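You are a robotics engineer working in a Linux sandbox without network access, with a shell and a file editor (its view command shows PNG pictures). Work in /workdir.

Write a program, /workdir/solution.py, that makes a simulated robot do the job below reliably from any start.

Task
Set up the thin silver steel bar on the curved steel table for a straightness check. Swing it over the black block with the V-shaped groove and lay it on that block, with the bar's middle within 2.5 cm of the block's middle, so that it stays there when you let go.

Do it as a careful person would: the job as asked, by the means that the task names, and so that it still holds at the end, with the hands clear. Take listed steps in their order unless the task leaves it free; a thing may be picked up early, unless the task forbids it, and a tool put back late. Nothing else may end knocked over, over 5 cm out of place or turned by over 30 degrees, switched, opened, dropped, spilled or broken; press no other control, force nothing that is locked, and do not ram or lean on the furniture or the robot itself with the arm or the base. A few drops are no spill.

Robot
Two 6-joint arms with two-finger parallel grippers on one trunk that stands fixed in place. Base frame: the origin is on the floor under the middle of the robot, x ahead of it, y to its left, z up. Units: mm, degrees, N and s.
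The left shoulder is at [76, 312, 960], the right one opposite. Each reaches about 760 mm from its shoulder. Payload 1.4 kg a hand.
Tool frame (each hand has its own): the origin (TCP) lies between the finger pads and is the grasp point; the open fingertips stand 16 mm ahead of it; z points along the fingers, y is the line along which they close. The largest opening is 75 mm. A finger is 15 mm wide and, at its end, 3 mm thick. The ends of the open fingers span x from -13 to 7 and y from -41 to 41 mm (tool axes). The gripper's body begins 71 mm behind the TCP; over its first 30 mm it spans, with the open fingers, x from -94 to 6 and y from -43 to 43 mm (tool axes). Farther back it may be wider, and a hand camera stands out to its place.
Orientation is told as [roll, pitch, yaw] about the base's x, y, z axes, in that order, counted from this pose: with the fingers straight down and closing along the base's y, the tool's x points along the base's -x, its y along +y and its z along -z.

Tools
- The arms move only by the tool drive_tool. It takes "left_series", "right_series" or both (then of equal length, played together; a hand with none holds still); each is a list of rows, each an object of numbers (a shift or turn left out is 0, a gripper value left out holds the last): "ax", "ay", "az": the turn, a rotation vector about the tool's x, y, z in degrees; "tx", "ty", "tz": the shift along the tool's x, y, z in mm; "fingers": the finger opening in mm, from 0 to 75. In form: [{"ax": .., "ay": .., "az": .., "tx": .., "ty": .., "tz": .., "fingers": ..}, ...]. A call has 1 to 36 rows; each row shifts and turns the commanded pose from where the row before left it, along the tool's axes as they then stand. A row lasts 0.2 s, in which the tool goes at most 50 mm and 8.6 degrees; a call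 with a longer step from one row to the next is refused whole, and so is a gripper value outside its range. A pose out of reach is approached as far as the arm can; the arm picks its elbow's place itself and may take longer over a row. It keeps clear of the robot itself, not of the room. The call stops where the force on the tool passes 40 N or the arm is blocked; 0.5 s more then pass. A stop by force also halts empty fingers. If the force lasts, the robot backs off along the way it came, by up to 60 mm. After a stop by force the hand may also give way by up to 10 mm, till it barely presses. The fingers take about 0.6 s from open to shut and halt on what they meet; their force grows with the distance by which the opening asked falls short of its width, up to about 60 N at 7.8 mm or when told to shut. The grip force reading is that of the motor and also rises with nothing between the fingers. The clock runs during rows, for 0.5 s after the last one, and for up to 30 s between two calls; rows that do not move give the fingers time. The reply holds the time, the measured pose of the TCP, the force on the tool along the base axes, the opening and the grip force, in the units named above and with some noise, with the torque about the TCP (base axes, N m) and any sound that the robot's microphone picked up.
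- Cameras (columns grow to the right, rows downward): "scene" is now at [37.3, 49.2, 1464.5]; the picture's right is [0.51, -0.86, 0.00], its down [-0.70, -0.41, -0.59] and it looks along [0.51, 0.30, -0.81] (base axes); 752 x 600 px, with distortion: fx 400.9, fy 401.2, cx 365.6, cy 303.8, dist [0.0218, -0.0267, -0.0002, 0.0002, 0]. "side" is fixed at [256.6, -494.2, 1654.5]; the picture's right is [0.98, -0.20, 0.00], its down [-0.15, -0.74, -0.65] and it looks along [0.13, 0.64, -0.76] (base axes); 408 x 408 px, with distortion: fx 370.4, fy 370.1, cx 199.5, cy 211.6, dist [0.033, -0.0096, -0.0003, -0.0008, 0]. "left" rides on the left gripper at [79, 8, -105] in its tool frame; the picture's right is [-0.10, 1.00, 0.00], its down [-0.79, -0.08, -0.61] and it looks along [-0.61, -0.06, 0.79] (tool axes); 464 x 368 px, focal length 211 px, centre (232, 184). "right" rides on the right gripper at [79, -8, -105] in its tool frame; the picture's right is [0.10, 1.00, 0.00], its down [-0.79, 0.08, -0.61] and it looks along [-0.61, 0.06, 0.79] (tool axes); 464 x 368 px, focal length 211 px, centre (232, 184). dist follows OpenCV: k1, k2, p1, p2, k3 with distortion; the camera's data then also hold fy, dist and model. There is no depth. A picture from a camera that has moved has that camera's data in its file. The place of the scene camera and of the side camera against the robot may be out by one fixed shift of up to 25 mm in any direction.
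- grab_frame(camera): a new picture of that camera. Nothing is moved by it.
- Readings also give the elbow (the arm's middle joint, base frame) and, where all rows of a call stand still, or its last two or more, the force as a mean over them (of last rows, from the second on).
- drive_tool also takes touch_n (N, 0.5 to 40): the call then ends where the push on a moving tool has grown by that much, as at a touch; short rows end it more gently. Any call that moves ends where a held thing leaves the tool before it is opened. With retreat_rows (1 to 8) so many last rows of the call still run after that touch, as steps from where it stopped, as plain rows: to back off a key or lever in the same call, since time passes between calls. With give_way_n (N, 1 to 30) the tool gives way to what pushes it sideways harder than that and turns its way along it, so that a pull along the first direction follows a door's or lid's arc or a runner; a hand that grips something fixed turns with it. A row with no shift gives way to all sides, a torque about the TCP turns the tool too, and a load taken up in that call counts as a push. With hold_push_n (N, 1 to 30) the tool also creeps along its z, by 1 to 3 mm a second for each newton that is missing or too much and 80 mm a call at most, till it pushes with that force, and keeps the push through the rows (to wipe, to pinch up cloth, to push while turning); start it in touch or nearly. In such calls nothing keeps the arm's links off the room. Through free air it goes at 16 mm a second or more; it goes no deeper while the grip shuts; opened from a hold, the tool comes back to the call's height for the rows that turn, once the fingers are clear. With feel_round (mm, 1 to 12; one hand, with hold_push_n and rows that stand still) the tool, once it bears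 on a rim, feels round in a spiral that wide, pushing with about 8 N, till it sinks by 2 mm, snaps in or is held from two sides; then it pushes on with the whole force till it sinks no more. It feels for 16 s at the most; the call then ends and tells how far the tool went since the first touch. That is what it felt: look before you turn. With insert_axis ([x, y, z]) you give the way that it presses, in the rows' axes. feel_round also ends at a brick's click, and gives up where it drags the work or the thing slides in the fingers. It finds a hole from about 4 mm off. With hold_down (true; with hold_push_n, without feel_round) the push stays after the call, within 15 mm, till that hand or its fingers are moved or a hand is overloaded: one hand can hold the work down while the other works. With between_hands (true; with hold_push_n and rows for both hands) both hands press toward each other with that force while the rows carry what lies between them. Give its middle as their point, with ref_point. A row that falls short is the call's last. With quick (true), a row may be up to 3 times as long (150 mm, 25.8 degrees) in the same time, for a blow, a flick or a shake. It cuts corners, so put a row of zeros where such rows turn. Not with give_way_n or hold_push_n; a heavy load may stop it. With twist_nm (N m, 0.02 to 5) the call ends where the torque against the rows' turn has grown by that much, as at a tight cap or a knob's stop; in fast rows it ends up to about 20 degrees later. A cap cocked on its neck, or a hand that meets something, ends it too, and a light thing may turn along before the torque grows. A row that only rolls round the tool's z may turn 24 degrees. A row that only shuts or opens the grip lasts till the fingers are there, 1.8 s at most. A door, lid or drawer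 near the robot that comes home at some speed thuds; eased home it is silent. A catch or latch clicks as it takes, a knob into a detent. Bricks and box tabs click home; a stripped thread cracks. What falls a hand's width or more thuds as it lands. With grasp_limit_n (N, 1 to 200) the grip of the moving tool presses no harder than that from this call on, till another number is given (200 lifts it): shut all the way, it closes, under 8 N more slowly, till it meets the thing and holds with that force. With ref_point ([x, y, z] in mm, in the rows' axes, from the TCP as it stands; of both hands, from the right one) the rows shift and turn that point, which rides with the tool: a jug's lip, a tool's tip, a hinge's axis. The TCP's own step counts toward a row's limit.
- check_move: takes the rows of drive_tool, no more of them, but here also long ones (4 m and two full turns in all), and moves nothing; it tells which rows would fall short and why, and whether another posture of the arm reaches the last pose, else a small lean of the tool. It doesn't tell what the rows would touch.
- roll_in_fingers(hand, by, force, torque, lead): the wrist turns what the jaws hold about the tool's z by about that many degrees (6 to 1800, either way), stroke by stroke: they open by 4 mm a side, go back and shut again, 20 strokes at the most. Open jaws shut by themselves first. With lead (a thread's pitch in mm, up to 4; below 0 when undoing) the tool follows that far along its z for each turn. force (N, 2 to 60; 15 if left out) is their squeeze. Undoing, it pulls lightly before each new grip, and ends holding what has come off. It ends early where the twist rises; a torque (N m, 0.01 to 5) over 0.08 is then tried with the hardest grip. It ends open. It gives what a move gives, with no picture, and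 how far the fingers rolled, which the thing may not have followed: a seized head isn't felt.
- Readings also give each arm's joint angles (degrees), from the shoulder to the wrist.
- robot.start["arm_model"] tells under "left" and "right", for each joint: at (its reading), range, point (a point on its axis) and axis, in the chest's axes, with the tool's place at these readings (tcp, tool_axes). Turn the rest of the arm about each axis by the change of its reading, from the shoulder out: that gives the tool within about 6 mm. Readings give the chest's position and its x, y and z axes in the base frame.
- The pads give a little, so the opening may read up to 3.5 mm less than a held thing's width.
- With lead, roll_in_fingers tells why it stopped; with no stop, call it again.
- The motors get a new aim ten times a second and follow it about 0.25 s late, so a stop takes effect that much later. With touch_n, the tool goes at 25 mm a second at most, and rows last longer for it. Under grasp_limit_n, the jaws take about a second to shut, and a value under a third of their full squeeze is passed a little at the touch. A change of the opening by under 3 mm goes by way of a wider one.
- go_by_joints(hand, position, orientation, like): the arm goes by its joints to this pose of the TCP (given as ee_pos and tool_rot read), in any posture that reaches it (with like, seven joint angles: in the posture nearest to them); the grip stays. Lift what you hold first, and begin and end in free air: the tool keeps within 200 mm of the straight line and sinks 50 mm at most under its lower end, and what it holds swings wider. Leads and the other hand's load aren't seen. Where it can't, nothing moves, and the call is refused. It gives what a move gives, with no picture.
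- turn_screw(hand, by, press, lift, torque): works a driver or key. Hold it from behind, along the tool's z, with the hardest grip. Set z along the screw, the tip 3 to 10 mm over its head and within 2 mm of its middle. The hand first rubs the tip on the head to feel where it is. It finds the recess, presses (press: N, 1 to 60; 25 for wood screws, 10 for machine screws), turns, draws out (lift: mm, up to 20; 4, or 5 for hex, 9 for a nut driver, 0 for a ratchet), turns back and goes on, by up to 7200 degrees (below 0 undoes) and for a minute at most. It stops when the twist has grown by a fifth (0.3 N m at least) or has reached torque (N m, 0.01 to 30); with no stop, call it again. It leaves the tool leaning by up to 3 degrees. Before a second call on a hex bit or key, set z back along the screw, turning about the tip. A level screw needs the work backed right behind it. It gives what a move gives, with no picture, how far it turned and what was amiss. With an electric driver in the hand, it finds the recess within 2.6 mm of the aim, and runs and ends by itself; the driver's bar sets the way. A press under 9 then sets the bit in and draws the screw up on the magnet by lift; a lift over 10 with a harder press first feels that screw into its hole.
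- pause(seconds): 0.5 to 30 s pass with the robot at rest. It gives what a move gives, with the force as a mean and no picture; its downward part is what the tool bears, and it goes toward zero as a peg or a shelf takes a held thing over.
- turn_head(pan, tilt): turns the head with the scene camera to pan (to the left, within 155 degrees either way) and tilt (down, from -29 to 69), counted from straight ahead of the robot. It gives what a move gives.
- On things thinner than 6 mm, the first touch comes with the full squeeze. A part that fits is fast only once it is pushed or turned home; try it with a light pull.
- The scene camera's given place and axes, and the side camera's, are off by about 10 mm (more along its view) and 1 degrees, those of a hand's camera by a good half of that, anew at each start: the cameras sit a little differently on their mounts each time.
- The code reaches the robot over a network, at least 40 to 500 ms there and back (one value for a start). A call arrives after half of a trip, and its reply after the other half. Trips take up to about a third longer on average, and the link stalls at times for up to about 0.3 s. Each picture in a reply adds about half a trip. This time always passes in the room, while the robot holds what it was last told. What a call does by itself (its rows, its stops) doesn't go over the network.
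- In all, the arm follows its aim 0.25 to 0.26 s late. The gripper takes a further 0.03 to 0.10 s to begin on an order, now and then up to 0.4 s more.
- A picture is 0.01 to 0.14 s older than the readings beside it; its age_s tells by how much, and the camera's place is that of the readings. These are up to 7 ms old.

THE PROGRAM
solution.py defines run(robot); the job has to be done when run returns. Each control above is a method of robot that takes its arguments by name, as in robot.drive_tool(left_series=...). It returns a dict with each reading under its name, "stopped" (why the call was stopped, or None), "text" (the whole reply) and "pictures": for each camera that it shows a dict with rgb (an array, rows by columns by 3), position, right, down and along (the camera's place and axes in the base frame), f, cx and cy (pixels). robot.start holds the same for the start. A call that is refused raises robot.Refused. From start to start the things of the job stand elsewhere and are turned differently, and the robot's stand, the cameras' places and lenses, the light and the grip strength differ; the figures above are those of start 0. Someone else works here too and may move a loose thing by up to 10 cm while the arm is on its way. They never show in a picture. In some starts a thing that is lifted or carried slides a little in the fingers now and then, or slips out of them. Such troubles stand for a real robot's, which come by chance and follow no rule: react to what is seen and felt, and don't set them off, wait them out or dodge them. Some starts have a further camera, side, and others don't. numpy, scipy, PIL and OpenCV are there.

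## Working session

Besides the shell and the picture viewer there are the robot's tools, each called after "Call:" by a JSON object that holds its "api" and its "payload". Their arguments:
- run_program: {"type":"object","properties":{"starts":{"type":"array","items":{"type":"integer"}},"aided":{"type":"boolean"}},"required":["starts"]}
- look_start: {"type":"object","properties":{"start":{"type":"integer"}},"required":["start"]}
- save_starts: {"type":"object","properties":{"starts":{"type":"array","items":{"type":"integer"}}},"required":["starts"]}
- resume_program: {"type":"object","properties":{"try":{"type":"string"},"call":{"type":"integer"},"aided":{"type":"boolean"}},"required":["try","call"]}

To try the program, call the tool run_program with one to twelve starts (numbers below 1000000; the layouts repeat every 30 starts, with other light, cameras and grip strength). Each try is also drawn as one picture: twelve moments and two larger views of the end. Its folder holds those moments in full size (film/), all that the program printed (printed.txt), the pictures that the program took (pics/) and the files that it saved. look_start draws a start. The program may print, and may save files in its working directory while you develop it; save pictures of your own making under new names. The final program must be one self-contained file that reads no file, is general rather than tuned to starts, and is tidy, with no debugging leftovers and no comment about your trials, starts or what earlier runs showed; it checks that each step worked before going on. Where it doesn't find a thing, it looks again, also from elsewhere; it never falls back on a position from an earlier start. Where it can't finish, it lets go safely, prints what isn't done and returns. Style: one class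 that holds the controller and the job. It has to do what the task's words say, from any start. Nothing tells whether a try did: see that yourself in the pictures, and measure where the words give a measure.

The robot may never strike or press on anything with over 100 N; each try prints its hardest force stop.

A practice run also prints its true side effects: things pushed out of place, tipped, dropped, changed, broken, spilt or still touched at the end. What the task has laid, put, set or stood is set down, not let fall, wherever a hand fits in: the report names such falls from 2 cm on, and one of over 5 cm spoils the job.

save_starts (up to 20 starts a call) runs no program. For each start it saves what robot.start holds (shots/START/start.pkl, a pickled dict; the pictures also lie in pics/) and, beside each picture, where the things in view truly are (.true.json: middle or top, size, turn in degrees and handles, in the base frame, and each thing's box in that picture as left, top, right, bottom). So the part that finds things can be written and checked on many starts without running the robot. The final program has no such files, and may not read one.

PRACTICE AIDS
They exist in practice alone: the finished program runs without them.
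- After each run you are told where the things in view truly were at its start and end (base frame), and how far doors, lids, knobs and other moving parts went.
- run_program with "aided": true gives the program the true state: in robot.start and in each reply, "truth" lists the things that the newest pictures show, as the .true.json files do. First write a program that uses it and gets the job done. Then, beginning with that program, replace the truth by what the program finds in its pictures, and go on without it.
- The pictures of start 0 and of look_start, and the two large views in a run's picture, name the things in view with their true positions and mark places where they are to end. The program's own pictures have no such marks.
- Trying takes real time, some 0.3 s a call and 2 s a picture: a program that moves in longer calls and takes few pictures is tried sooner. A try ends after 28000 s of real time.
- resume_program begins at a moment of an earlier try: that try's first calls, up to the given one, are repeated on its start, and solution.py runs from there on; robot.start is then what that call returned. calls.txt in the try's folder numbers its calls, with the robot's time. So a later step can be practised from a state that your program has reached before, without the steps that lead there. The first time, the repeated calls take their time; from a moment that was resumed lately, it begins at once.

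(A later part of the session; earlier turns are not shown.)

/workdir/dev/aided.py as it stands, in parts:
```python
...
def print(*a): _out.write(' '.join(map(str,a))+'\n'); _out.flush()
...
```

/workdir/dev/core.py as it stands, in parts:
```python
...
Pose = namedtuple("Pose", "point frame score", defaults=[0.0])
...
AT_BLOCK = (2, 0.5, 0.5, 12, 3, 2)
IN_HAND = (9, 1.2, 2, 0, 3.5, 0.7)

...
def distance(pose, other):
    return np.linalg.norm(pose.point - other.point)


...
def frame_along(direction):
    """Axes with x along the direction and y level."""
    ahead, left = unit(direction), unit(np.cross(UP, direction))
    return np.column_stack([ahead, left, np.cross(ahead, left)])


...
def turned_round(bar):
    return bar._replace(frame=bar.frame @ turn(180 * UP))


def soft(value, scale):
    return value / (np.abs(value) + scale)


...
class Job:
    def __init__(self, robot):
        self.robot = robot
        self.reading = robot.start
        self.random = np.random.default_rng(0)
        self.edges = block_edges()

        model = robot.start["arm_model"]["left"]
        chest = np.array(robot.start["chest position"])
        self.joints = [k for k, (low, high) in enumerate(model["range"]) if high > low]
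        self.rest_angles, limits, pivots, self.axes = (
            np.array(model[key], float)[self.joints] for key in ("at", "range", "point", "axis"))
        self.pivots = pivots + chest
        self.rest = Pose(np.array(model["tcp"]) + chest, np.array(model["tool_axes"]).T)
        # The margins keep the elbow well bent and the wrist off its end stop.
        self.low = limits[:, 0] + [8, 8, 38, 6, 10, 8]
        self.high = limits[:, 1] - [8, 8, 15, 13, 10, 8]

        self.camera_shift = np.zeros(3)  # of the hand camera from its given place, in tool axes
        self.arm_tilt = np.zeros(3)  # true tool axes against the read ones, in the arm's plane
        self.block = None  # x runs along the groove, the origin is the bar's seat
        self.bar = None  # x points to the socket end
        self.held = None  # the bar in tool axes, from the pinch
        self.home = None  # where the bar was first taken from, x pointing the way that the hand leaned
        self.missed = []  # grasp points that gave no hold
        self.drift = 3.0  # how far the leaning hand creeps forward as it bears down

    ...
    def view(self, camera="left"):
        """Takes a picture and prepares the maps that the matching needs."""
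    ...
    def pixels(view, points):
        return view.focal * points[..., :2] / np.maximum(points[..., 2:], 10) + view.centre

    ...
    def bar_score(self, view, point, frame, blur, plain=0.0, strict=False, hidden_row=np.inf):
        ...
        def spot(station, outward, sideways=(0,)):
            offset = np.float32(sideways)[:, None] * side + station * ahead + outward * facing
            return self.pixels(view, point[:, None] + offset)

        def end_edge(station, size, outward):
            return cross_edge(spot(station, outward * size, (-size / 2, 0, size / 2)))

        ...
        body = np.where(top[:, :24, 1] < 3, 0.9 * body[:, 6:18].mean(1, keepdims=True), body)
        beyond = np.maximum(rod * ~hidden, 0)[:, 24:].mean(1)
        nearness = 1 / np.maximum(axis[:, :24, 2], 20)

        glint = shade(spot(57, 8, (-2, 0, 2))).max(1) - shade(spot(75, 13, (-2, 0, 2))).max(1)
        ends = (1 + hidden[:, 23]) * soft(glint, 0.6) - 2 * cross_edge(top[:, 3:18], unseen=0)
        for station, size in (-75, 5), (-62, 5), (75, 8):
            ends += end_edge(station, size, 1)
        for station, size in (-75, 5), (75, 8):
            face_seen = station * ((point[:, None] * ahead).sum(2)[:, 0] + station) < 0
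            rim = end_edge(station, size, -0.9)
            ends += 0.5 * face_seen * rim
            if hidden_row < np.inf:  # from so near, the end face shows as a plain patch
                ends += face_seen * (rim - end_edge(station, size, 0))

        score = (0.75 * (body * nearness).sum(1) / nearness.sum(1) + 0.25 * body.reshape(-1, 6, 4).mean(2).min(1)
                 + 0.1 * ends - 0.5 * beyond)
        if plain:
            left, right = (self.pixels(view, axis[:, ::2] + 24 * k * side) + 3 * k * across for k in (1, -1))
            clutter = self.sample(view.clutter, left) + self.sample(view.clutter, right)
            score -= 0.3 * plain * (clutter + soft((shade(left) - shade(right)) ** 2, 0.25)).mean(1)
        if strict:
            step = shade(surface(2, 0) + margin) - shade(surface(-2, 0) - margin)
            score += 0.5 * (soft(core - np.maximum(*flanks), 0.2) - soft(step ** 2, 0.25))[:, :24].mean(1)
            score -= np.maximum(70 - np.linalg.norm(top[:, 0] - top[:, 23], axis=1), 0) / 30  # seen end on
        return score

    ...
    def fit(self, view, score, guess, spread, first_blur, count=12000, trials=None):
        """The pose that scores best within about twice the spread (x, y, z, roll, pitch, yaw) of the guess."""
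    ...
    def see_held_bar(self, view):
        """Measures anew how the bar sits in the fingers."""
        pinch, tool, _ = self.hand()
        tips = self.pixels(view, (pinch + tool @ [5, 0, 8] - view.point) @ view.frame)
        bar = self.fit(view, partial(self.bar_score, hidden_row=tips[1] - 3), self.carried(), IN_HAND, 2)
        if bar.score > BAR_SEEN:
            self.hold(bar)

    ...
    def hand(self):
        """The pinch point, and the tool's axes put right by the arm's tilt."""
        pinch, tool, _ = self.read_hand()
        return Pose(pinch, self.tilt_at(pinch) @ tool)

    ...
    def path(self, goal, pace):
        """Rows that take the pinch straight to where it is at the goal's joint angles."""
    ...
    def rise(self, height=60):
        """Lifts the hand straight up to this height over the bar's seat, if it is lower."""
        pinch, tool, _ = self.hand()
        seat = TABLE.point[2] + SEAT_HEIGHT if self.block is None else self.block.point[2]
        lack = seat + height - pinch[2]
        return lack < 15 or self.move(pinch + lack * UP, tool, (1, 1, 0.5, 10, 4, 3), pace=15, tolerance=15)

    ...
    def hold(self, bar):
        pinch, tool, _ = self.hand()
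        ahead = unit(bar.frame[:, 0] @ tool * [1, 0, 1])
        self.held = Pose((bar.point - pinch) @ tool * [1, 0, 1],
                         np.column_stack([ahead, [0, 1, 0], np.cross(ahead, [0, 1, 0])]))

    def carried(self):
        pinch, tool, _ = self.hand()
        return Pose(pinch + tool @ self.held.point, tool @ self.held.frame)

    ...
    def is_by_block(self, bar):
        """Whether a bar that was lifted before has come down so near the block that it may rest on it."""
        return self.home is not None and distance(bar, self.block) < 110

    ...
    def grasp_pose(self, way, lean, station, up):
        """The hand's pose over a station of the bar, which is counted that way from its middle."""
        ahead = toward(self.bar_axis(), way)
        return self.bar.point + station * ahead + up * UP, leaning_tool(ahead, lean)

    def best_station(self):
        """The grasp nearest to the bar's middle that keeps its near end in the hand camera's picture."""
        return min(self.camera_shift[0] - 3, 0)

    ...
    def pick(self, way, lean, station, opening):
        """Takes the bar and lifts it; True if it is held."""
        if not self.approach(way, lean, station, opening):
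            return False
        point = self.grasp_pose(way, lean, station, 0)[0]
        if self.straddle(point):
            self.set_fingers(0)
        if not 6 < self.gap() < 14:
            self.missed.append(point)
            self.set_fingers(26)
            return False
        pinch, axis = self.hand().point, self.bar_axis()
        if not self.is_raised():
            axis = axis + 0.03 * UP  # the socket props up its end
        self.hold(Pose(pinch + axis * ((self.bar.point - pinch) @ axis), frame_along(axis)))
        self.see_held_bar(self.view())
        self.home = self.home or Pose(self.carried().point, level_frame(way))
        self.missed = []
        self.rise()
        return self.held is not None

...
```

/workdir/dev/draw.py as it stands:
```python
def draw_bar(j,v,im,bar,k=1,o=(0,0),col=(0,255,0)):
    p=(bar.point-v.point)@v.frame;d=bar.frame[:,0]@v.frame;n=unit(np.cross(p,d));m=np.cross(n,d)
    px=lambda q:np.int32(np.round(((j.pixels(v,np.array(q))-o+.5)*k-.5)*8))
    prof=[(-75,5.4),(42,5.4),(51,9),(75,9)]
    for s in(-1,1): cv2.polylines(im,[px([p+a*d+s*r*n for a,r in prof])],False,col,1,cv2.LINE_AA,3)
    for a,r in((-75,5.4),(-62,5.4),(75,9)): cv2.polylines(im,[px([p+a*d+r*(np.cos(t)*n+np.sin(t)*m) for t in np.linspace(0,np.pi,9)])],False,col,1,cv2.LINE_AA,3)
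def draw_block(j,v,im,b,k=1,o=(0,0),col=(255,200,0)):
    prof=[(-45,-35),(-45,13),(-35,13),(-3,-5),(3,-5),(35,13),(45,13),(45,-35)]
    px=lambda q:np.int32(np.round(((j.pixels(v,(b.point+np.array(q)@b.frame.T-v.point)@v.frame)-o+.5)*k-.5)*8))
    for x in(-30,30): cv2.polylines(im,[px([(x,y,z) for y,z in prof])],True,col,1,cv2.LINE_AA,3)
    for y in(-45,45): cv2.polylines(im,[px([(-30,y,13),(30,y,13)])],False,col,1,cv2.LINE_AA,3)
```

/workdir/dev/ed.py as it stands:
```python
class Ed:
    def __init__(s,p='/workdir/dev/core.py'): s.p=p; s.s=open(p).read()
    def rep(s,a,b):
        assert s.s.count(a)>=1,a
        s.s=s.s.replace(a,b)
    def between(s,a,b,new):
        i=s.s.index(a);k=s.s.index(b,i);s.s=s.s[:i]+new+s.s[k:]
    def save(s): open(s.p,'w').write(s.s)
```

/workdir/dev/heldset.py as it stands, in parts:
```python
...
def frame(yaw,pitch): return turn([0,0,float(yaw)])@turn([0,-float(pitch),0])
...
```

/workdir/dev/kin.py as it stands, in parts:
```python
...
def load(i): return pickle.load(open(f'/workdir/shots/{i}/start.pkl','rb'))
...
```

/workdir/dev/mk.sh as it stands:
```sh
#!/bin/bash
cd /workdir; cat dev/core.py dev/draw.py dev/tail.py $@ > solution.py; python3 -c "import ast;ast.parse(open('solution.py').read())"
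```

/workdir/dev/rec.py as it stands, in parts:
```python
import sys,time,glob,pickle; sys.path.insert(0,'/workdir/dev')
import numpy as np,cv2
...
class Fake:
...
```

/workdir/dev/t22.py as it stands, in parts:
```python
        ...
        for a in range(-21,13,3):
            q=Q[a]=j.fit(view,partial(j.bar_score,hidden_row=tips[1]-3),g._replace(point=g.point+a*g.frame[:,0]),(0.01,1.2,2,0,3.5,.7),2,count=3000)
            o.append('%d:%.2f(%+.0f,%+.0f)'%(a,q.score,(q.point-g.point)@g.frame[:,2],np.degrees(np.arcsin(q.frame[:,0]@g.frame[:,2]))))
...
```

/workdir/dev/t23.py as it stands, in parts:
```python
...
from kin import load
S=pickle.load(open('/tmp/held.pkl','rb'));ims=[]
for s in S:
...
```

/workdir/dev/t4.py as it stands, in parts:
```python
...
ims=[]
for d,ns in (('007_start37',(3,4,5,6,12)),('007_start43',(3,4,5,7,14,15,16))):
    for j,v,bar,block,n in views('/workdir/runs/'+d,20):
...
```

View /tmp/held.png

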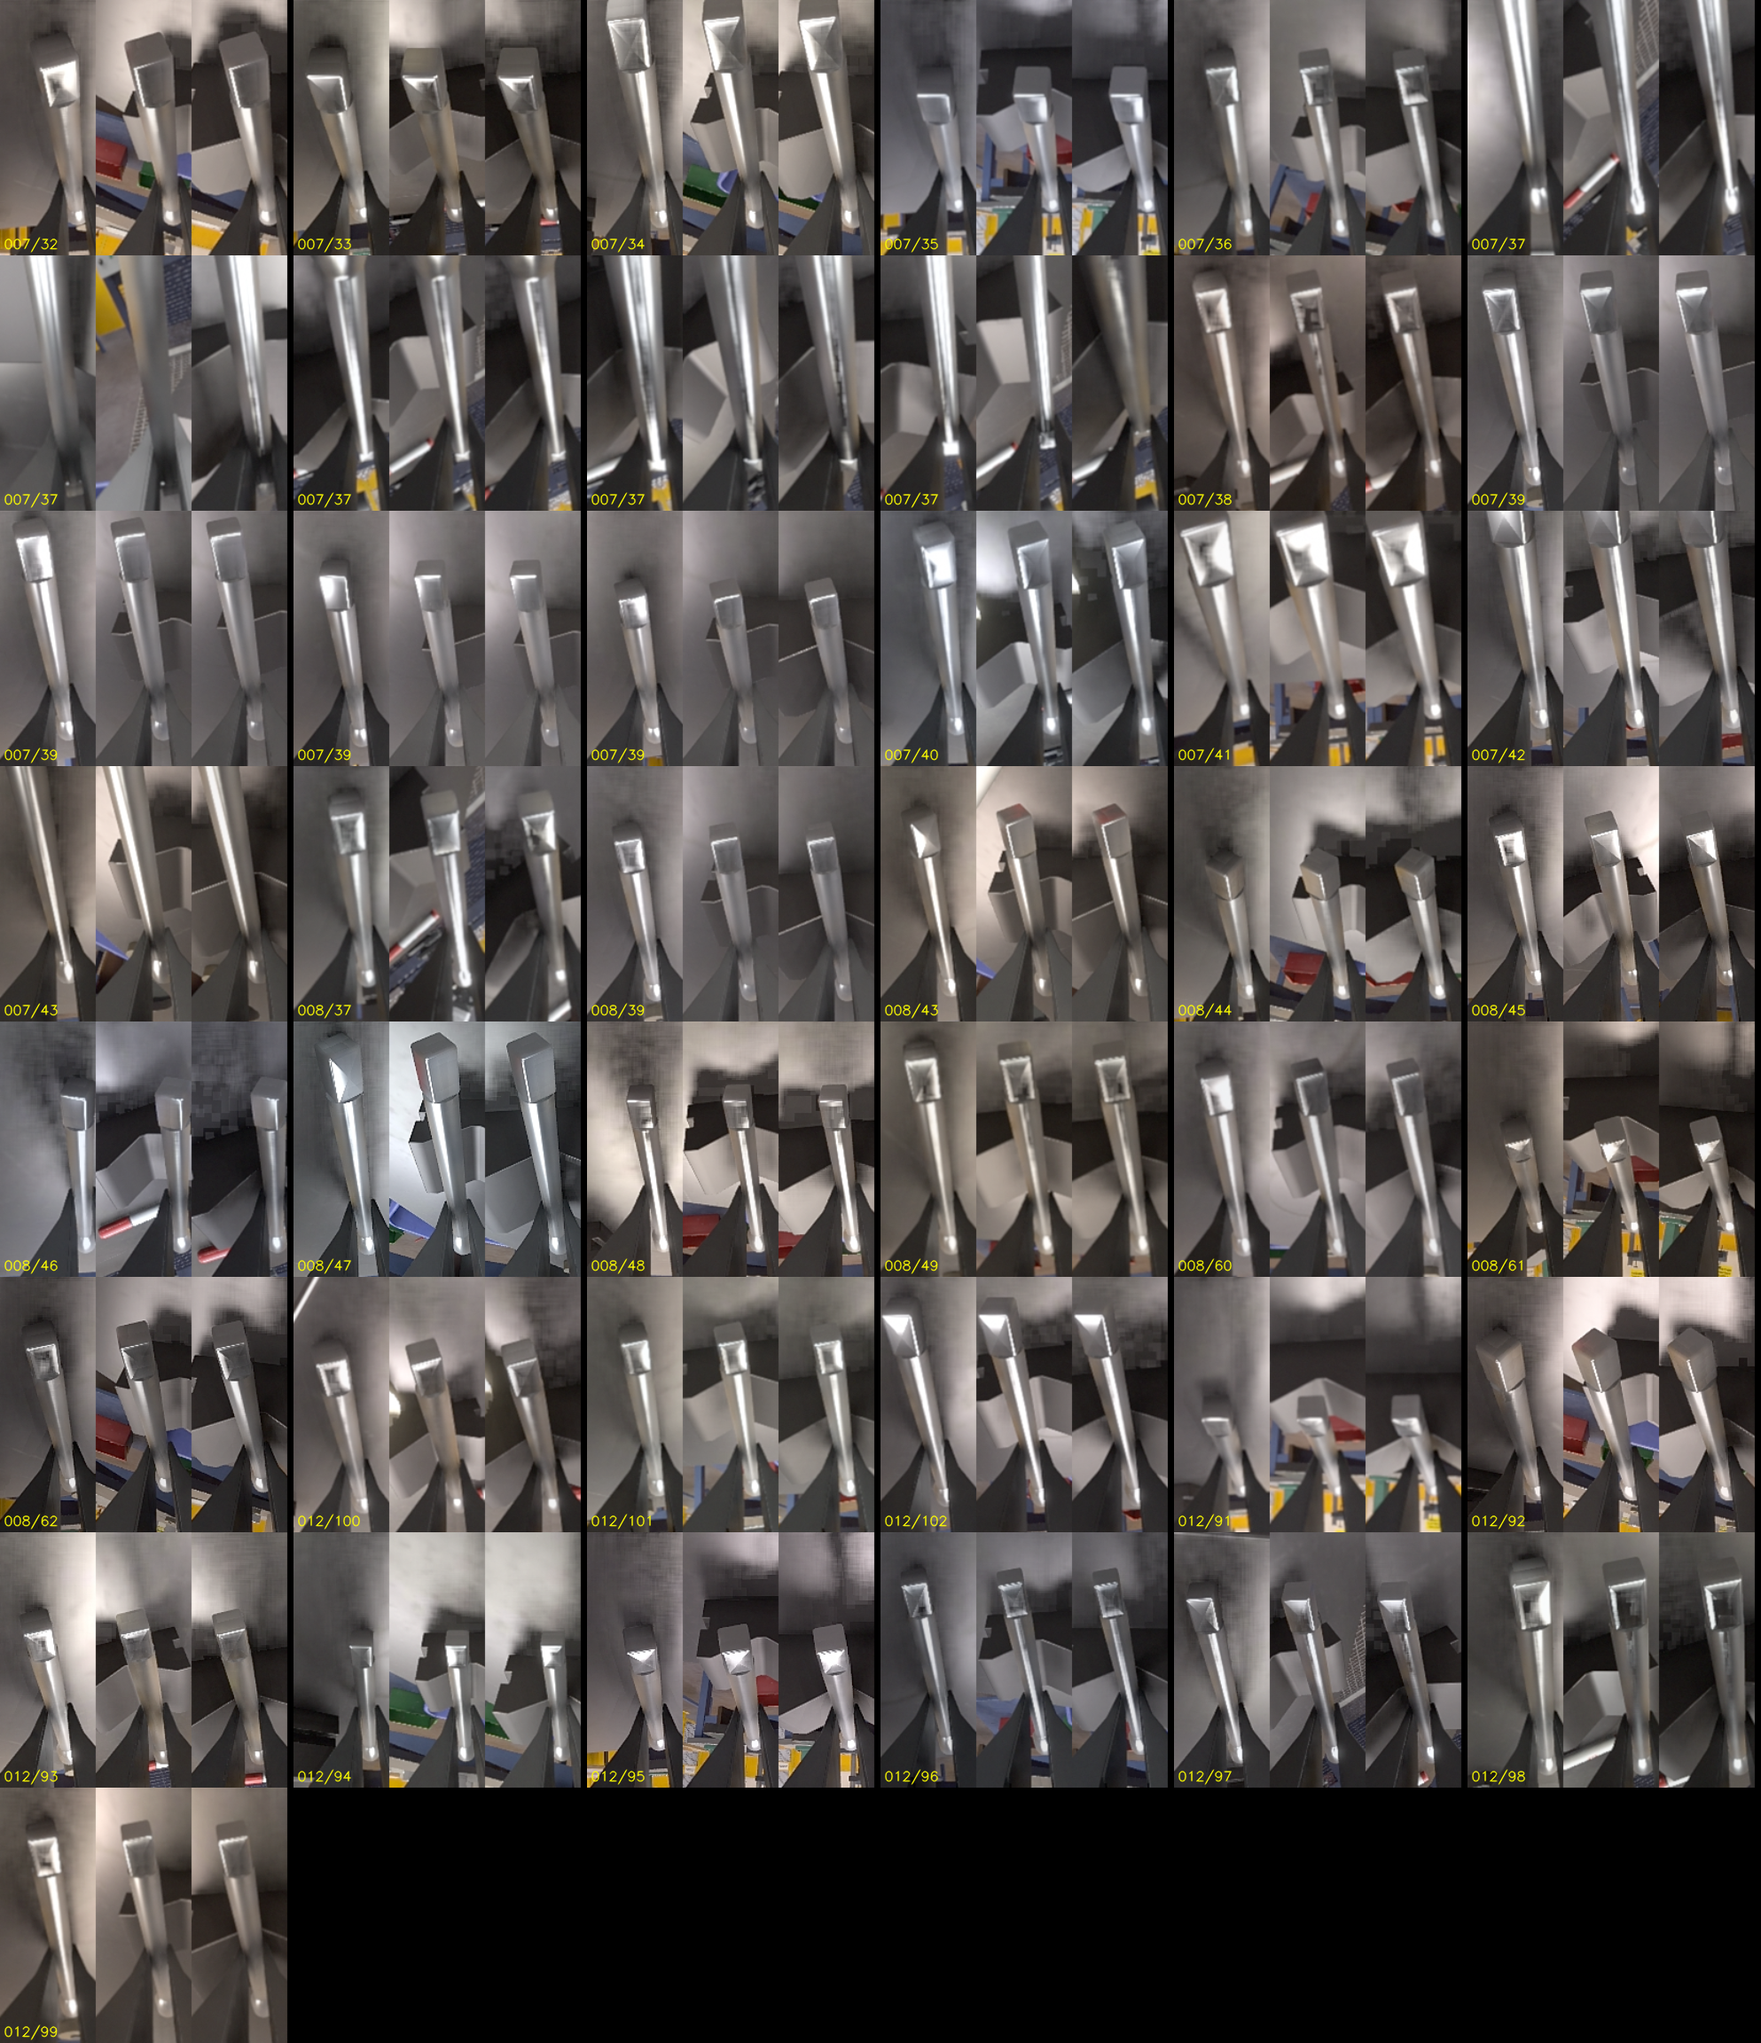

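```bash
cd /workdir; cat > dev/heldvar.py <<'E'
import sys,inspect,textwrap; sys.path.insert(0,'/workdir/dev')
from rec import *
from kin import load
cv2.setNumThreads(1)
S=pickle.load(open('/tmp/held.pkl','rb'))
src=textwrap.dedent(inspect.getsource(Job.bar_score))
V={}
exec(open('/workdir/dev/heldvar_extra.py').read())
for name in sys.argv[1:]:
    s_=src;reps,anchor,spread=V[name]
    for a,b in reps: assert a in s_,a; s_=s_.replace(a,b)
    ns=dict(vars(core));exec(s_,ns);Job.bar_score=ns['bar_score']
    j=Job(Fake(load(0)));res={};hard={}
    for i,s in enumerate(S):
        if s['d'] in('007_start37','007_start43','010_start64','010_start77','010_start73'): continue
        j.arm_tilt=s['tilt'];j.camera_shift=s['shift']+1e-6;j.reading=s['views'][0]['reading'];e=[]
        p=s['prior'];j.hold(p if p.frame[:,0]@s['views'][0]['tbar'].frame[:,0]>0 else turned_round(p));h0=j.held
        for v in s['views'][anchor:4]:
            if anchor: j.held=h0
            j.reading=v['reading'];j.robot.pic=v['pic'];view=j.view()
            pinch,tool,_=j.hand();tips=j.pixels(view,(pinch+tool@[5,0,8]-view.point)@view.frame)
            j.hold(j.fit(view,partial(j.bar_score,hidden_row=tips[1]-3),j.carried(),spread,2,count=8000))
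            if v['block']: a=v['tbar'].frame[:,0];e.append((v['tbar'].point-v['tblock'])@a-(j.carried().point-v['block'].point)@a)
        (hard if s['d'] in('007_start42','009_start71','010_start79','009_start65','009_start64') else res)['%s.%d'%(s['d'].replace('_start','/'),i)]=np.array(e)
    al=np.concatenate(list(res.values()))
    print(name,'mean %.1f sd %.1f n>5: %d/%d'%(al.mean(),al.std(),(abs(al)>5).sum(),len(al)),' '.join('%s%s'%(k,x) for k,x in res.items() if abs(x).max()>6),'\n    HARD',' '.join('%s%s'%(k,x) for k,x in hard.items()),flush=True)
E
cat > dev/heldvar_extra.py <<'E'
O="ends += face_seen * (rim - end_edge(station, size, 0))"
W="(-size / 2, 0, size / 2)"
tip="np.max([shade(spot(share * station, size, np.linspace(-size, size, 7))).max(1) for share in (0.99, 0.95)], 0)"
glint=f"np.clip({tip} - core.max(1), -1, 0)"
flat=f"soft(np.hstack([shade(spot(station, k * size, {W})) for k in (-0.5, 0, 0.5)]).std(1), 0.1)"
A=(9,1.2,2,0,3.5,.7);B=(6,1.2,3,0,3,.7);C=(9,1.2,3,0,3,.7)
V['walk']=([],0,A)
V['anch']=([],1,B)
V['glint']=([(O,O+f" + face_seen * 1.5 * {glint}")],1,C)
V['glintflat']=([(O,f"ends += face_seen * (0.5 * rim - {flat} + 1.5 * {glint})")],1,C)
E
export OMP_NUM_THREADS=1 OPENBLAS_NUM_THREADS=1; (python3 dev/heldvar.py walk glint > /tmp/a.txt 2>&1 & python3 dev/heldvar.py anch glintflat > /tmp/b.txt 2>&1; wait); cat /tmp/a.txt /tmp/b.txt
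```

```text
walk mean 1.6 sd 3.2 n>5: 10/156 008/44.22[4. 7. 4.] 008/46.24[2. 1. 6.] 010/75.44[3. 6. 1.] 012/91.64[17. 22. 19.] 
    HARD 007/42.17[1. 3. 1.] 009/64.32[15.  0. -1.] 009/64.33[-0. -3. -2.] 009/65.34[ 1. -7. -9.] 009/71.39[0. 8. 6.] 010/79.51[3. 3. 2.]
glint mean 1.7 sd 2.4 n>5: 12/156 008/44.22[6. 8. 3.] 009/66.35[ 2.  3. 13.] 009/69.37[7. 5. 3.] 009/72.40[9. 1. 1.] 010/75.44[2. 7. 1.] 011/77.57[2. 6. 1.] 012/92.65[2. 6. 4.] 
    HARD 007/42.17[-11. -10. -11.] 009/64.32[15.  0. -1.] 009/64.33[-3. -4. -2.] 009/65.34[ -3.   3. -11.] 009/71.39[-21. -16. -22.] 010/79.51[9. 8. 8.]
anch mean 1.6 sd 2.3 n>5: 14/156 008/44.22[5. 8. 4.] 008/46.24[0. 1. 6.] 009/69.37[8. 6. 6.] 009/72.40[3. 7. 2.] 010/75.44[2. 6. 1.] 011/77.57[2. 6. 1.] 012/91.64[1. 9. 4.] 
    HARD 007/42.17[-11.  -7. -11.] 009/64.32[15.  1. 15.] 009/64.33[-2. -0. -2.] 009/65.34[-4. -2. -0.] 009/71.39[-15. -11.  -9.] 010/79.51[3. 3. 2.]
glintflat mean 1.6 sd 2.1 n>5: 8/156 009/69.37[4. 7. 4.] 009/70.38[4. 4. 8.] 009/72.40[9. 4. 1.] 011/77.57[2. 6. 1.] 
    HARD 007/42.17[-3. -2. -4.] 009/64.32[-2. -1. -2.] 009/64.33[-2. -3. -2.] 009/65.34[-2.  2. -9.] 009/71.39[-13.  -8. -13.] 010/79.51[9. 9. 9.]
```

```bash
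cd /workdir; cat >> dev/heldvar_extra.py <<'E'
V['gfB']=([(O,f"ends += face_seen * (0.5 * rim - {flat} + 1.5 * {glint})")],1,B)
V['gf2']=([(O,f"ends += face_seen * (rim - 1.5 * {flat} + 1.5 * {glint})")],1,C)
V['gf2B']=([(O,f"ends += face_seen * (rim - 1.5 * {flat} + 1.5 * {glint})")],1,B)
V['gf0']=([(O,f"ends += face_seen * (- {flat} + 1.5 * {glint})")],1,C)
V['gfwalk']=([(O,f"ends += face_seen * (0.5 * rim - {flat} + 1.5 * {glint})")],0,C)
V['fB']=([(O,f"ends += face_seen * (rim - 1.5 * {flat})")],1,B)
E
export OMP_NUM_THREADS=1 OPENBLAS_NUM_THREADS=1; (python3 dev/heldvar.py gfB gf2 gfwalk > /tmp/a.txt 2>&1 & python3 dev/heldvar.py gf2B gf0 fB > /tmp/b.txt 2>&1; wait); cat /tmp/a.txt /tmp/b.txt
```

```text
gfB mean 1.4 sd 2.1 n>5: 4/156 009/69.37[5. 7. 3.] 009/70.38[4. 5. 8.] 009/72.40[7. 2. 2.] 
    HARD 007/42.17[-4. -2. -4.] 009/64.32[16.  1. -0.] 009/64.33[-2. -0. -0.] 009/65.34[-6. -1. -9.] 009/71.39[-14.  -8. -19.] 010/79.51[8. 9. 8.]
gf2 mean 1.4 sd 2.0 n>5: 6/156 009/69.37[3. 6. 3.] 009/70.38[2. 4. 7.] 011/77.57[2. 6. 1.] 
    HARD 007/42.17[-3. -2. -3.] 009/64.32[-2. -1. -1.] 009/64.33[-2. -3. -2.] 009/65.34[ -8.   0. -11.] 009/71.39[-13.  -8. -14.] 010/79.51[9. 9. 8.]
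gfwalk mean 0.7 sd 2.0 n>5: 2/156  
    HARD 007/42.17[-5. -2. -4.] 009/64.32[ 5. 19. 13.] 009/64.33[-2. -1.  0.] 009/65.34[12. 21. 23.] 009/71.39[-14.  11.  20.] 010/79.51[ 8.  9. 11.]
gf2B mean 1.3 sd 2.0 n>5: 5/156 009/69.37[4. 7. 3.] 009/70.38[4. 4. 7.] 
    HARD 007/42.17[-3. -2. -4.] 009/64.32[-1.  0. -1.] 009/64.33[-2. -0. -0.] 009/65.34[-4. -7. -8.] 009/71.39[-13.  -9. -19.] 010/79.51[8. 8. 8.]
gf0 mean 1.8 sd 2.4 n>5: 15/156 008/44.22[6. 6. 4.] 009/66.35[ 5. 11. 13.] 009/69.37[5. 6. 7.] 009/70.38[2. 5. 8.] 
    HARD 007/42.17[-3. -2. -4.] 009/64.32[22.  1. -0.] 009/64.33[-2. -3. -2.] 009/65.34[ 0.  1. -9.] 009/71.39[-13.   9. -14.] 010/79.51[9. 8. 8.]
fB mean 1.3 sd 2.1 n>5: 6/156 009/69.37[4. 7. 3.] 009/70.38[5. 5. 7.] 010/75.44[2. 7. 0.] 012/91.64[ 1. 10.  3.] 
    HARD 007/42.17[2. 3. 1.] 009/64.32[ 7.  9. 16.] 009/64.33[-2.  0. -2.] 009/65.34[-4. -2. -9.] 009/71.39[-14. -10.  -9.] 010/79.51[2. 3. 2.]
```

```bash
cd /workdir/dev; python3 - <<'E'
from ed import Ed
e=Ed()
e.between("        for station, size in (-75, 5), (75, 8):\n","        score = (0.75",'''        for station, size in (-75, 5), (75, 8):
            face_seen = station * ((point[:, None] * ahead).sum(2)[:, 0] + station) < 0
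            rim = end_edge(station, size, -0.9)
            ends += 0.5 * face_seen * rim
            if hidden_row < np.inf:  # from so near, the end face shows as a plain patch under a glinting edge
                width = np.linspace(-size, size, 7)
                face = np.hstack([spot(station, share * size, width[2:5]) for share in (-0.5, 0, 0.5)])
                tip = np.hstack([spot(share * station, size, width) for share in (0.99, 0.95)])
                dull = np.clip(core.max(1) - shade(tip).max(1), 0, 1)
                ends += face_seen * (face[:, 0, 1] > 1) * (rim - 1.5 * (soft(shade(face).std(1), 0.1) + dull))

''')
e.rep("IN_HAND = (9, 1.2, 2, 0, 3.5, 0.7)","IN_HAND = (8, 1.2, 2.5, 0, 3, 0.7)")
e.rep('''        """Measures anew how the bar sits in the fingers."""
''','''        """Measures anew how the bar sits in the fingers, expecting it at the station where it was taken."""
''')
e.rep('''        bar = self.fit(view, partial(self.bar_score, hidden_row=tips[1] - 3), self.carried(), IN_HAND, 2)
''','''        point, frame, _ = self.carried()
        guess = Pose(point - frame[:, 0] * (self.station + (point - pinch) @ frame[:, 0]), frame)
        bar = self.fit(view, partial(self.bar_score, hidden_row=tips[1] - 3), guess, IN_HAND, 2)
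''')
e.rep('''        self.home = None  #''','''        self.station = 0.0  # where the bar was taken, from its middle toward the socket
        self.home = None  #''')
e.rep('''        self.hold(Pose(pinch + axis * ((self.bar.point - pinch) @ axis), frame_along(axis)))
''','''        self.station = (pinch - self.bar.point) @ axis
        self.hold(Pose(pinch - self.station * axis, frame_along(axis)))
''')
e.save()
s=open('heldvar.py').read()
a=s.index("        for v in s['views'][anchor:4]");b=s.index("            if v['block']")
s=s[:a]+'''        j.station=-h0.point@h0.frame[:,0];core.IN_HAND=spread
        for v in s['views'][anchor:5]:
            j.reading=v['reading'];j.robot.pic=v['pic'];j.see_held_bar(j.view())
'''+s[b:]
open('heldvar.py','w').write(s)
open('heldvar_extra.py','w').write("V['a']=([],0,(8,1.2,2.5,0,3,.7));V['b']=([],1,(8,1.2,2.5,0,3,.7));V['c']=([],0,(6,1.2,2.5,0,3,.7));V['d']=([],1,(6,1.2,2.5,0,3,.7))")
E
cd ..; export OMP_NUM_THREADS=1 OPENBLAS_NUM_THREADS=1; (python3 dev/heldvar.py a c > /tmp/a.txt 2>&1 & python3 dev/heldvar.py b d > /tmp/b.txt 2>&1; wait); cat /tmp/a.txt /tmp/b.txt
```

```text
a mean 0.7 sd 1.8 n>5: 1/173  
    HARD 007/42.17[1. 3. 0.] 009/64.32[ 5. 14. 14. 12.] 009/64.33[-2. -0. -0.] 009/65.34[-5. -6. -9.] 009/71.39[-12. -10. -15. -10.] 010/79.51[2. 3. 2.]
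c mean 0.6 sd 1.8 n>5: 0/173  
    HARD 007/42.17[-2.  0. -1.] 009/64.32[ 6. 15. 14. 13.] 009/64.33[-1.  2.  2.] 009/65.34[-5. -7. -9.] 009/71.39[-15. -10. -15. -20.] 010/79.51[3. 2. 1.]
b mean 0.9 sd 1.9 n>5: 3/173  
    HARD 007/42.17[2. 2. 1.] 009/64.32[11. -1. -1. -1.] 009/64.33[-2. -0.  0.] 009/65.34[ 2.  1. -0.] 009/71.39[-14. -10. -15. -10.] 010/79.51[3. 3. 2.]
d mean 0.9 sd 1.9 n>5: 2/173 008/44.22[6. 4. 3. 4.] 
    HARD 007/42.17[ 2.  2. -1.] 009/64.32[11. -0. -1. -0.] 009/64.33[-2.  3.  1.] 009/65.34[ 2.  0. -9.] 009/71.39[-14. -10. -16. -19.] 010/79.51[3. 3. 2.]
```

```bash
cd /workdir/dev; python3 - <<'E'
from ed import Ed
e=Ed()
e.rep("SOCKET_BIAS = 8.0","SOCKET_BIAS = 9.0")
e.rep("SEAT_TOLERANCE = (7, 10, 15)","SEAT_TOLERANCE = (6, 10, 15)")
e.rep("ALLOWED_OFFSET = 20.0","ALLOWED_OFFSET = 21.0")
e.rep('''        self.see_held_bar(self.view())
        self.home =''','''        self.home =''')
e.rep('''            if self.held is not None and self.rise():
''','''            if self.held is not None and self.rise():
                self.see_held_bar(self.view())
''')
e.save()
E
cd ..; grep -v "fit finger" runs/012_start94/trace.txt | cut -c1-200 | sed -n 8,95p
```

```text
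      fit block (15, 15, 15, 5, 5, 6) 0.65 [546 57 987] yaw 24 pitch 4 moved [10 -19 2] 6.7s
  < find_block True shift [2 -4 -1] tilt [-3.1 2.3 0.0]
  > find_bar
    move [443 203 1071] err [-1 -5 -5] [-0 0 -1] q [16 18 62 75 93 0] calls 1 True
    VIEW 2 left call 5 t None | T bar [528 184 954] -30 0 block [535 66 969] 206
      fit bar (100, 100, 10, 0, 3, 400) 1.21 [528 178 959] yaw -32 pitch 1 moved [18 -9 3] 3.6s
      fit block (15, 15, 15, 5, 5, 6) 0.53 [538 55 982] yaw 24 pitch -1 moved [-0 2 -1] 3.1s
  < find_bar True 
  > plan_grasp
  < plan_grasp (array([ 1., -1.,  0.]), 30, np.float64(-0.6663149517738973), 42) 
  > pick  30 -0.6663149517738973 42
    > approach  30 -0.6663149517738973 42
      move [492 200 1034] err [-0 1 9] [0 -1 1] q [12 18 70 60 83 -18] calls 1 True
      VIEW 3 left call 8 t None | T bar [528 184 954] -30 0 block [535 66 969] 206
        fit bar (14, 9, 8, 0, 3, 4) 1.01 [535 178 957] yaw -32 pitch 4 moved [5 4 -2] 7.8s
        fit bar (14, 9, 8, 0, 3, 4) 0.82 [539 173 959] yaw 149 pitch -1 moved [-12 -2 -0] 5.4s
      move [513 191 999] err [-1 4 -0] [0 0 0] q [12 23 74 52 83 -18] calls 1 True
      VIEW 4 left call 10 t None | T bar [549 138 954] -29 11 block [535 66 969] 206
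        fit bar (14, 9, 8, 0, 3, 4) 0.82 [544 140 964] yaw -31 pitch -0 moved [27 -27 8] 3.2s
        fit bar (14, 9, 8, 0, 3, 4) 0.71 [532 153 973] yaw 147 pitch -1 moved [-11 23 16] 3.2s
    < approach False 
  < pick False 
  > find_bar
    move [511 195 1042] err [2 -2 -3] [-0 -0 -0] q [12 25 61 63 83 -18] calls 1 True
    move [477 162 1070] err [1 -0 2] [-1 -3 -0] q [20 27 50 76 93 -0] calls 1 True
    VIEW 5 left call 14 t None | T bar [549 138 954] -29 11 block [535 66 969] 206
      fit bar (100, 100, 10, 0, 3, 400) 1.01 [549 129 961] yaw -31 pitch 3 moved [5 -11 6] 6.2s
      fit block (15, 15, 15, 5, 5, 6) 0.59 [537 54 983] yaw 24 pitch -0 moved [-1 0 1] 1.8s
  < find_bar True 
  > plan_grasp
  < plan_grasp (array([ 1., -1.,  0.]), 30, np.float64(-12.666314951773897), 42) 
  > pick  30 -12.666314951773897 42
    > approach  30 -12.666314951773897 42
      move [502 157 1036] err [1 -0 -7] [1 1 0] q [18 26 62 62 86 -13] calls 1 True
      VIEW 6 left call 17 t None | T bar [549 138 954] -29 11 block [535 66 969] 206
        fit bar (14, 9, 8, 0, 3, 4) 1.02 [553 132 959] yaw -31 pitch 2 moved [2 5 -2] 4.1s
        fit bar (14, 9, 8, 0, 3, 4) 0.81 [560 126 959] yaw 150 pitch -1 moved [-11 -3 -2] 3.9s
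      move [521 151 1001] err [-1 1 11] [0 -1 -0] q [18 26 67 54 86 -13] calls 1 True
      VIEW 7 left call 19 t None | T bar [549 138 954] -29 11 block [535 66 969] 206
        fit bar (14, 9, 8, 0, 3, 4) 1.02 [562 128 953] yaw -31 pitch 5 moved [10 1 -6] 4.9s
        fit bar (14, 9, 8, 0, 3, 4) 0.87 [564 124 957] yaw 150 pitch -3 moved [-13 1 -2] 3.2s
      move [541 141 977] err [-4 2 -7] [0 1 0] q [18 32 67 50 86 -13] calls 1 True
      VIEW 8 left call 21 t None | T bar [549 138 954] -29 11 block [535 66 969] 206
        fit bar (14, 9, 8, 0, 3, 4) 1.08 [561 127 953] yaw -31 pitch 5 moved [0 -1 1] 2.9s
        fit bar (14, 9, 8, 0, 3, 4) 0.93 [561 125 956] yaw 150 pitch -5 moved [-1 3 3] 2.4s
      move [550 134 1002] err [-1 5 -3] [1 1 0] q [18 38 50 62 86 -13] calls 1 True
    < approach True 
    > straddle 
      > press 913.3232550212617
      < press True [550 138 999][4 -0 7]
    < straddle True 
  < pick False 
  > find_bar
    move [554 134 1043] err [2 -1 3] [1 -4 0] q [19 40 38 67 89 -13] calls 1 True
    move [495 150 1071] err [1 -1 -8] [-1 -5 -0] q [20 31 46 74 94 -1] calls 1 True
    VIEW 9 left call 29 t None | T bar [549 138 954] -29 11 block [536 66 969] 206
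      fit bar (100, 100, 10, 0, 3, 400) 1.04 [550 130 961] yaw -31 pitch 3 moved [-11 3 6] 4.1s
      fit block (15, 15, 15, 5, 5, 6) 0.59 [538 55 984] yaw 23 pitch -0 moved [1 -0 1] 7.4s
  < find_bar True 
  > plan_grasp
  < plan_grasp (array([ 1., -1.,  0.]), 30, np.float64(-24.6663149517739), 42) 
  > pick  30 -24.6663149517739 42
    > approach  30 -24.6663149517739 42
      move [493 164 1036] err [-3 -2 -3] [0 1 0] q [18 22 68 60 86 -14] calls 1 True
      VIEW 10 left call 32 t None | T bar [549 138 954] -29 11 block [536 66 969] 206
        fit bar (14, 9, 8, 0, 3, 4) 1.01 [550 134 962] yaw -31 pitch 2 moved [-2 4 1] 2.5s
        fit bar (14, 9, 8, 0, 3, 4) 0.86 [560 126 960] yaw 150 pitch -2 moved [-11 -2 -1] 2.0s
      move [507 159 1004] err [-0 1 10] [-0 -1 -0] q [17 22 72 53 86 -14] calls 1 True
      VIEW 11 left call 34 t None | T bar [549 138 954] -29 11 block [536 66 969] 206
        fit bar (14, 9, 8, 0, 3, 4) 1.02 [551 134 961] yaw -31 pitch 2 moved [1 1 -1] 3.8s
        fit bar (14, 9, 8, 0, 3, 4) 0.90 [552 132 962] yaw 151 pitch -3 moved [-3 1 0] 4.4s
      move [520 153 985] err [1 1 -1] [-0 -0 -0] q [17 26 73 49 86 -13] calls 1 True
      VIEW 12 left call 36 t None | T bar [549 138 954] -29 11 block [536 66 969] 206
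        fit bar (14, 9, 8, 0, 3, 4) 1.03 [559 129 955] yaw -31 pitch 3 moved [9 -1 -5] 3.1s
        fit bar (14, 9, 8, 0, 3, 4) 0.91 [554 129 958] yaw 150 pitch -6 moved [-5 3 -3] 1.3s
      move [537 141 977] err [1 0 -2] [0 0 0] q [18 32 66 51 86 -13] calls 1 True
    < approach True 
    > straddle 
      > press 915.4675022174791
      < press True [539 142 974][4 -1 6]
    < straddle True 
    VIEW 13 left call 40 t None | T bar [550 139 954] -29 14 block [536 66 969] 206
      fit bar (9, 1.2, 2, 0, 3.5, 0.7) 0.69 [551 135 965] yaw -32 pitch -2 moved [-9 1 -2] 1.9s
    move [538 142 1044] err [-1 -0 -5] [0 0 0] q [18 38 40 71 86 -13] calls 1 True
  < pick True held [-12 0 9] pitch 32 gap 10.1
  > lay
    > seat_bar
      move [494 36 1045] err [-1 -0 -7] [-8 -3 0] q [36 39 41 73 115 55] calls 1 True
```

View /workdir/runs/012_start94/sheet0.png

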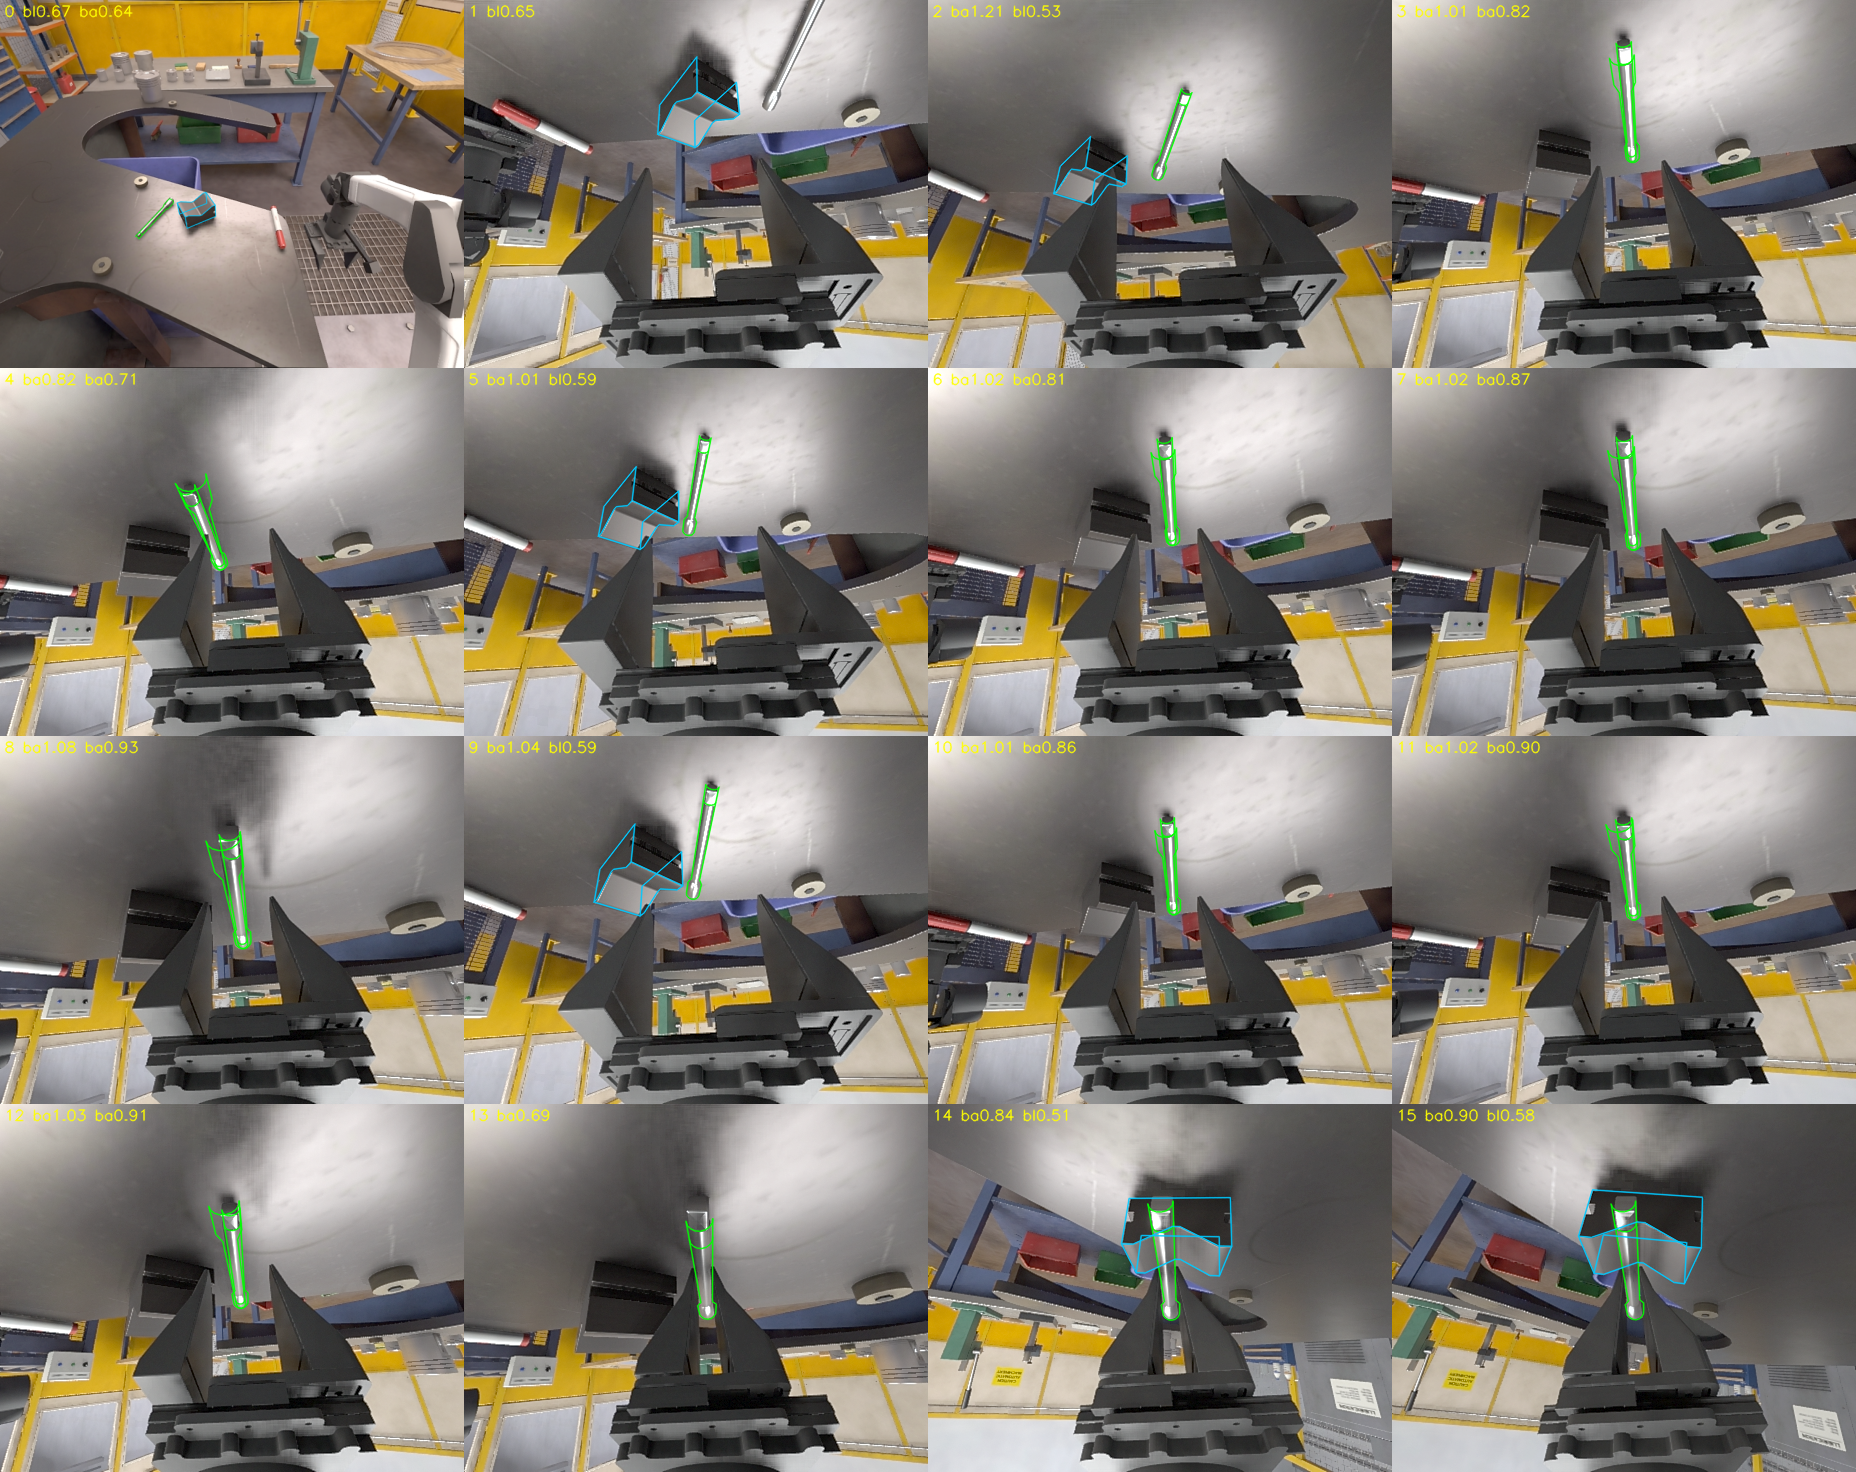

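```bash
cd /workdir/dev; python3 - <<'E'
from ed import Ed
e=Ed()
e.rep("if borne and (self.is_by_block(self.bar) or abs(self.hand().frame[2, 1]) > 0.1):","if borne and (distance(self.bar, self.block) < NEAR_BLOCK or abs(self.hand().frame[2, 1]) > 0.1):")
e.rep("distance(bar, self.block) < 110","distance(bar, self.block) < NEAR_BLOCK")
e.rep("ALLOWED_OFFSET = 21.0\n","ALLOWED_OFFSET = 21.0\nNEAR_BLOCK = 110.0  # from middle to middle; nearer than this, the bar or the fingers may touch the block\n")
e.rep("point, tool = grasp = self.grasp_pose(way, lean, station, 0)","point, tool = self.grasp_pose(way, lean, station, 0)")
e.rep('''            hover = self.grasp_pose(way, lean, min(station, self.best_station()) - back, up)
''','''            poses = [(point, tool), self.grasp_pose(way, lean, station + 8, 0),
                     self.grasp_pose(way, lean, min(station, self.best_station()) - back, up)]
''')
e.rep("for pose in (grasp, hover))","for pose in poses)")
e.save()
E
cd ..; dev/mk.sh; awk 'length>120' dev/core.py
```

```text
(no output)
```

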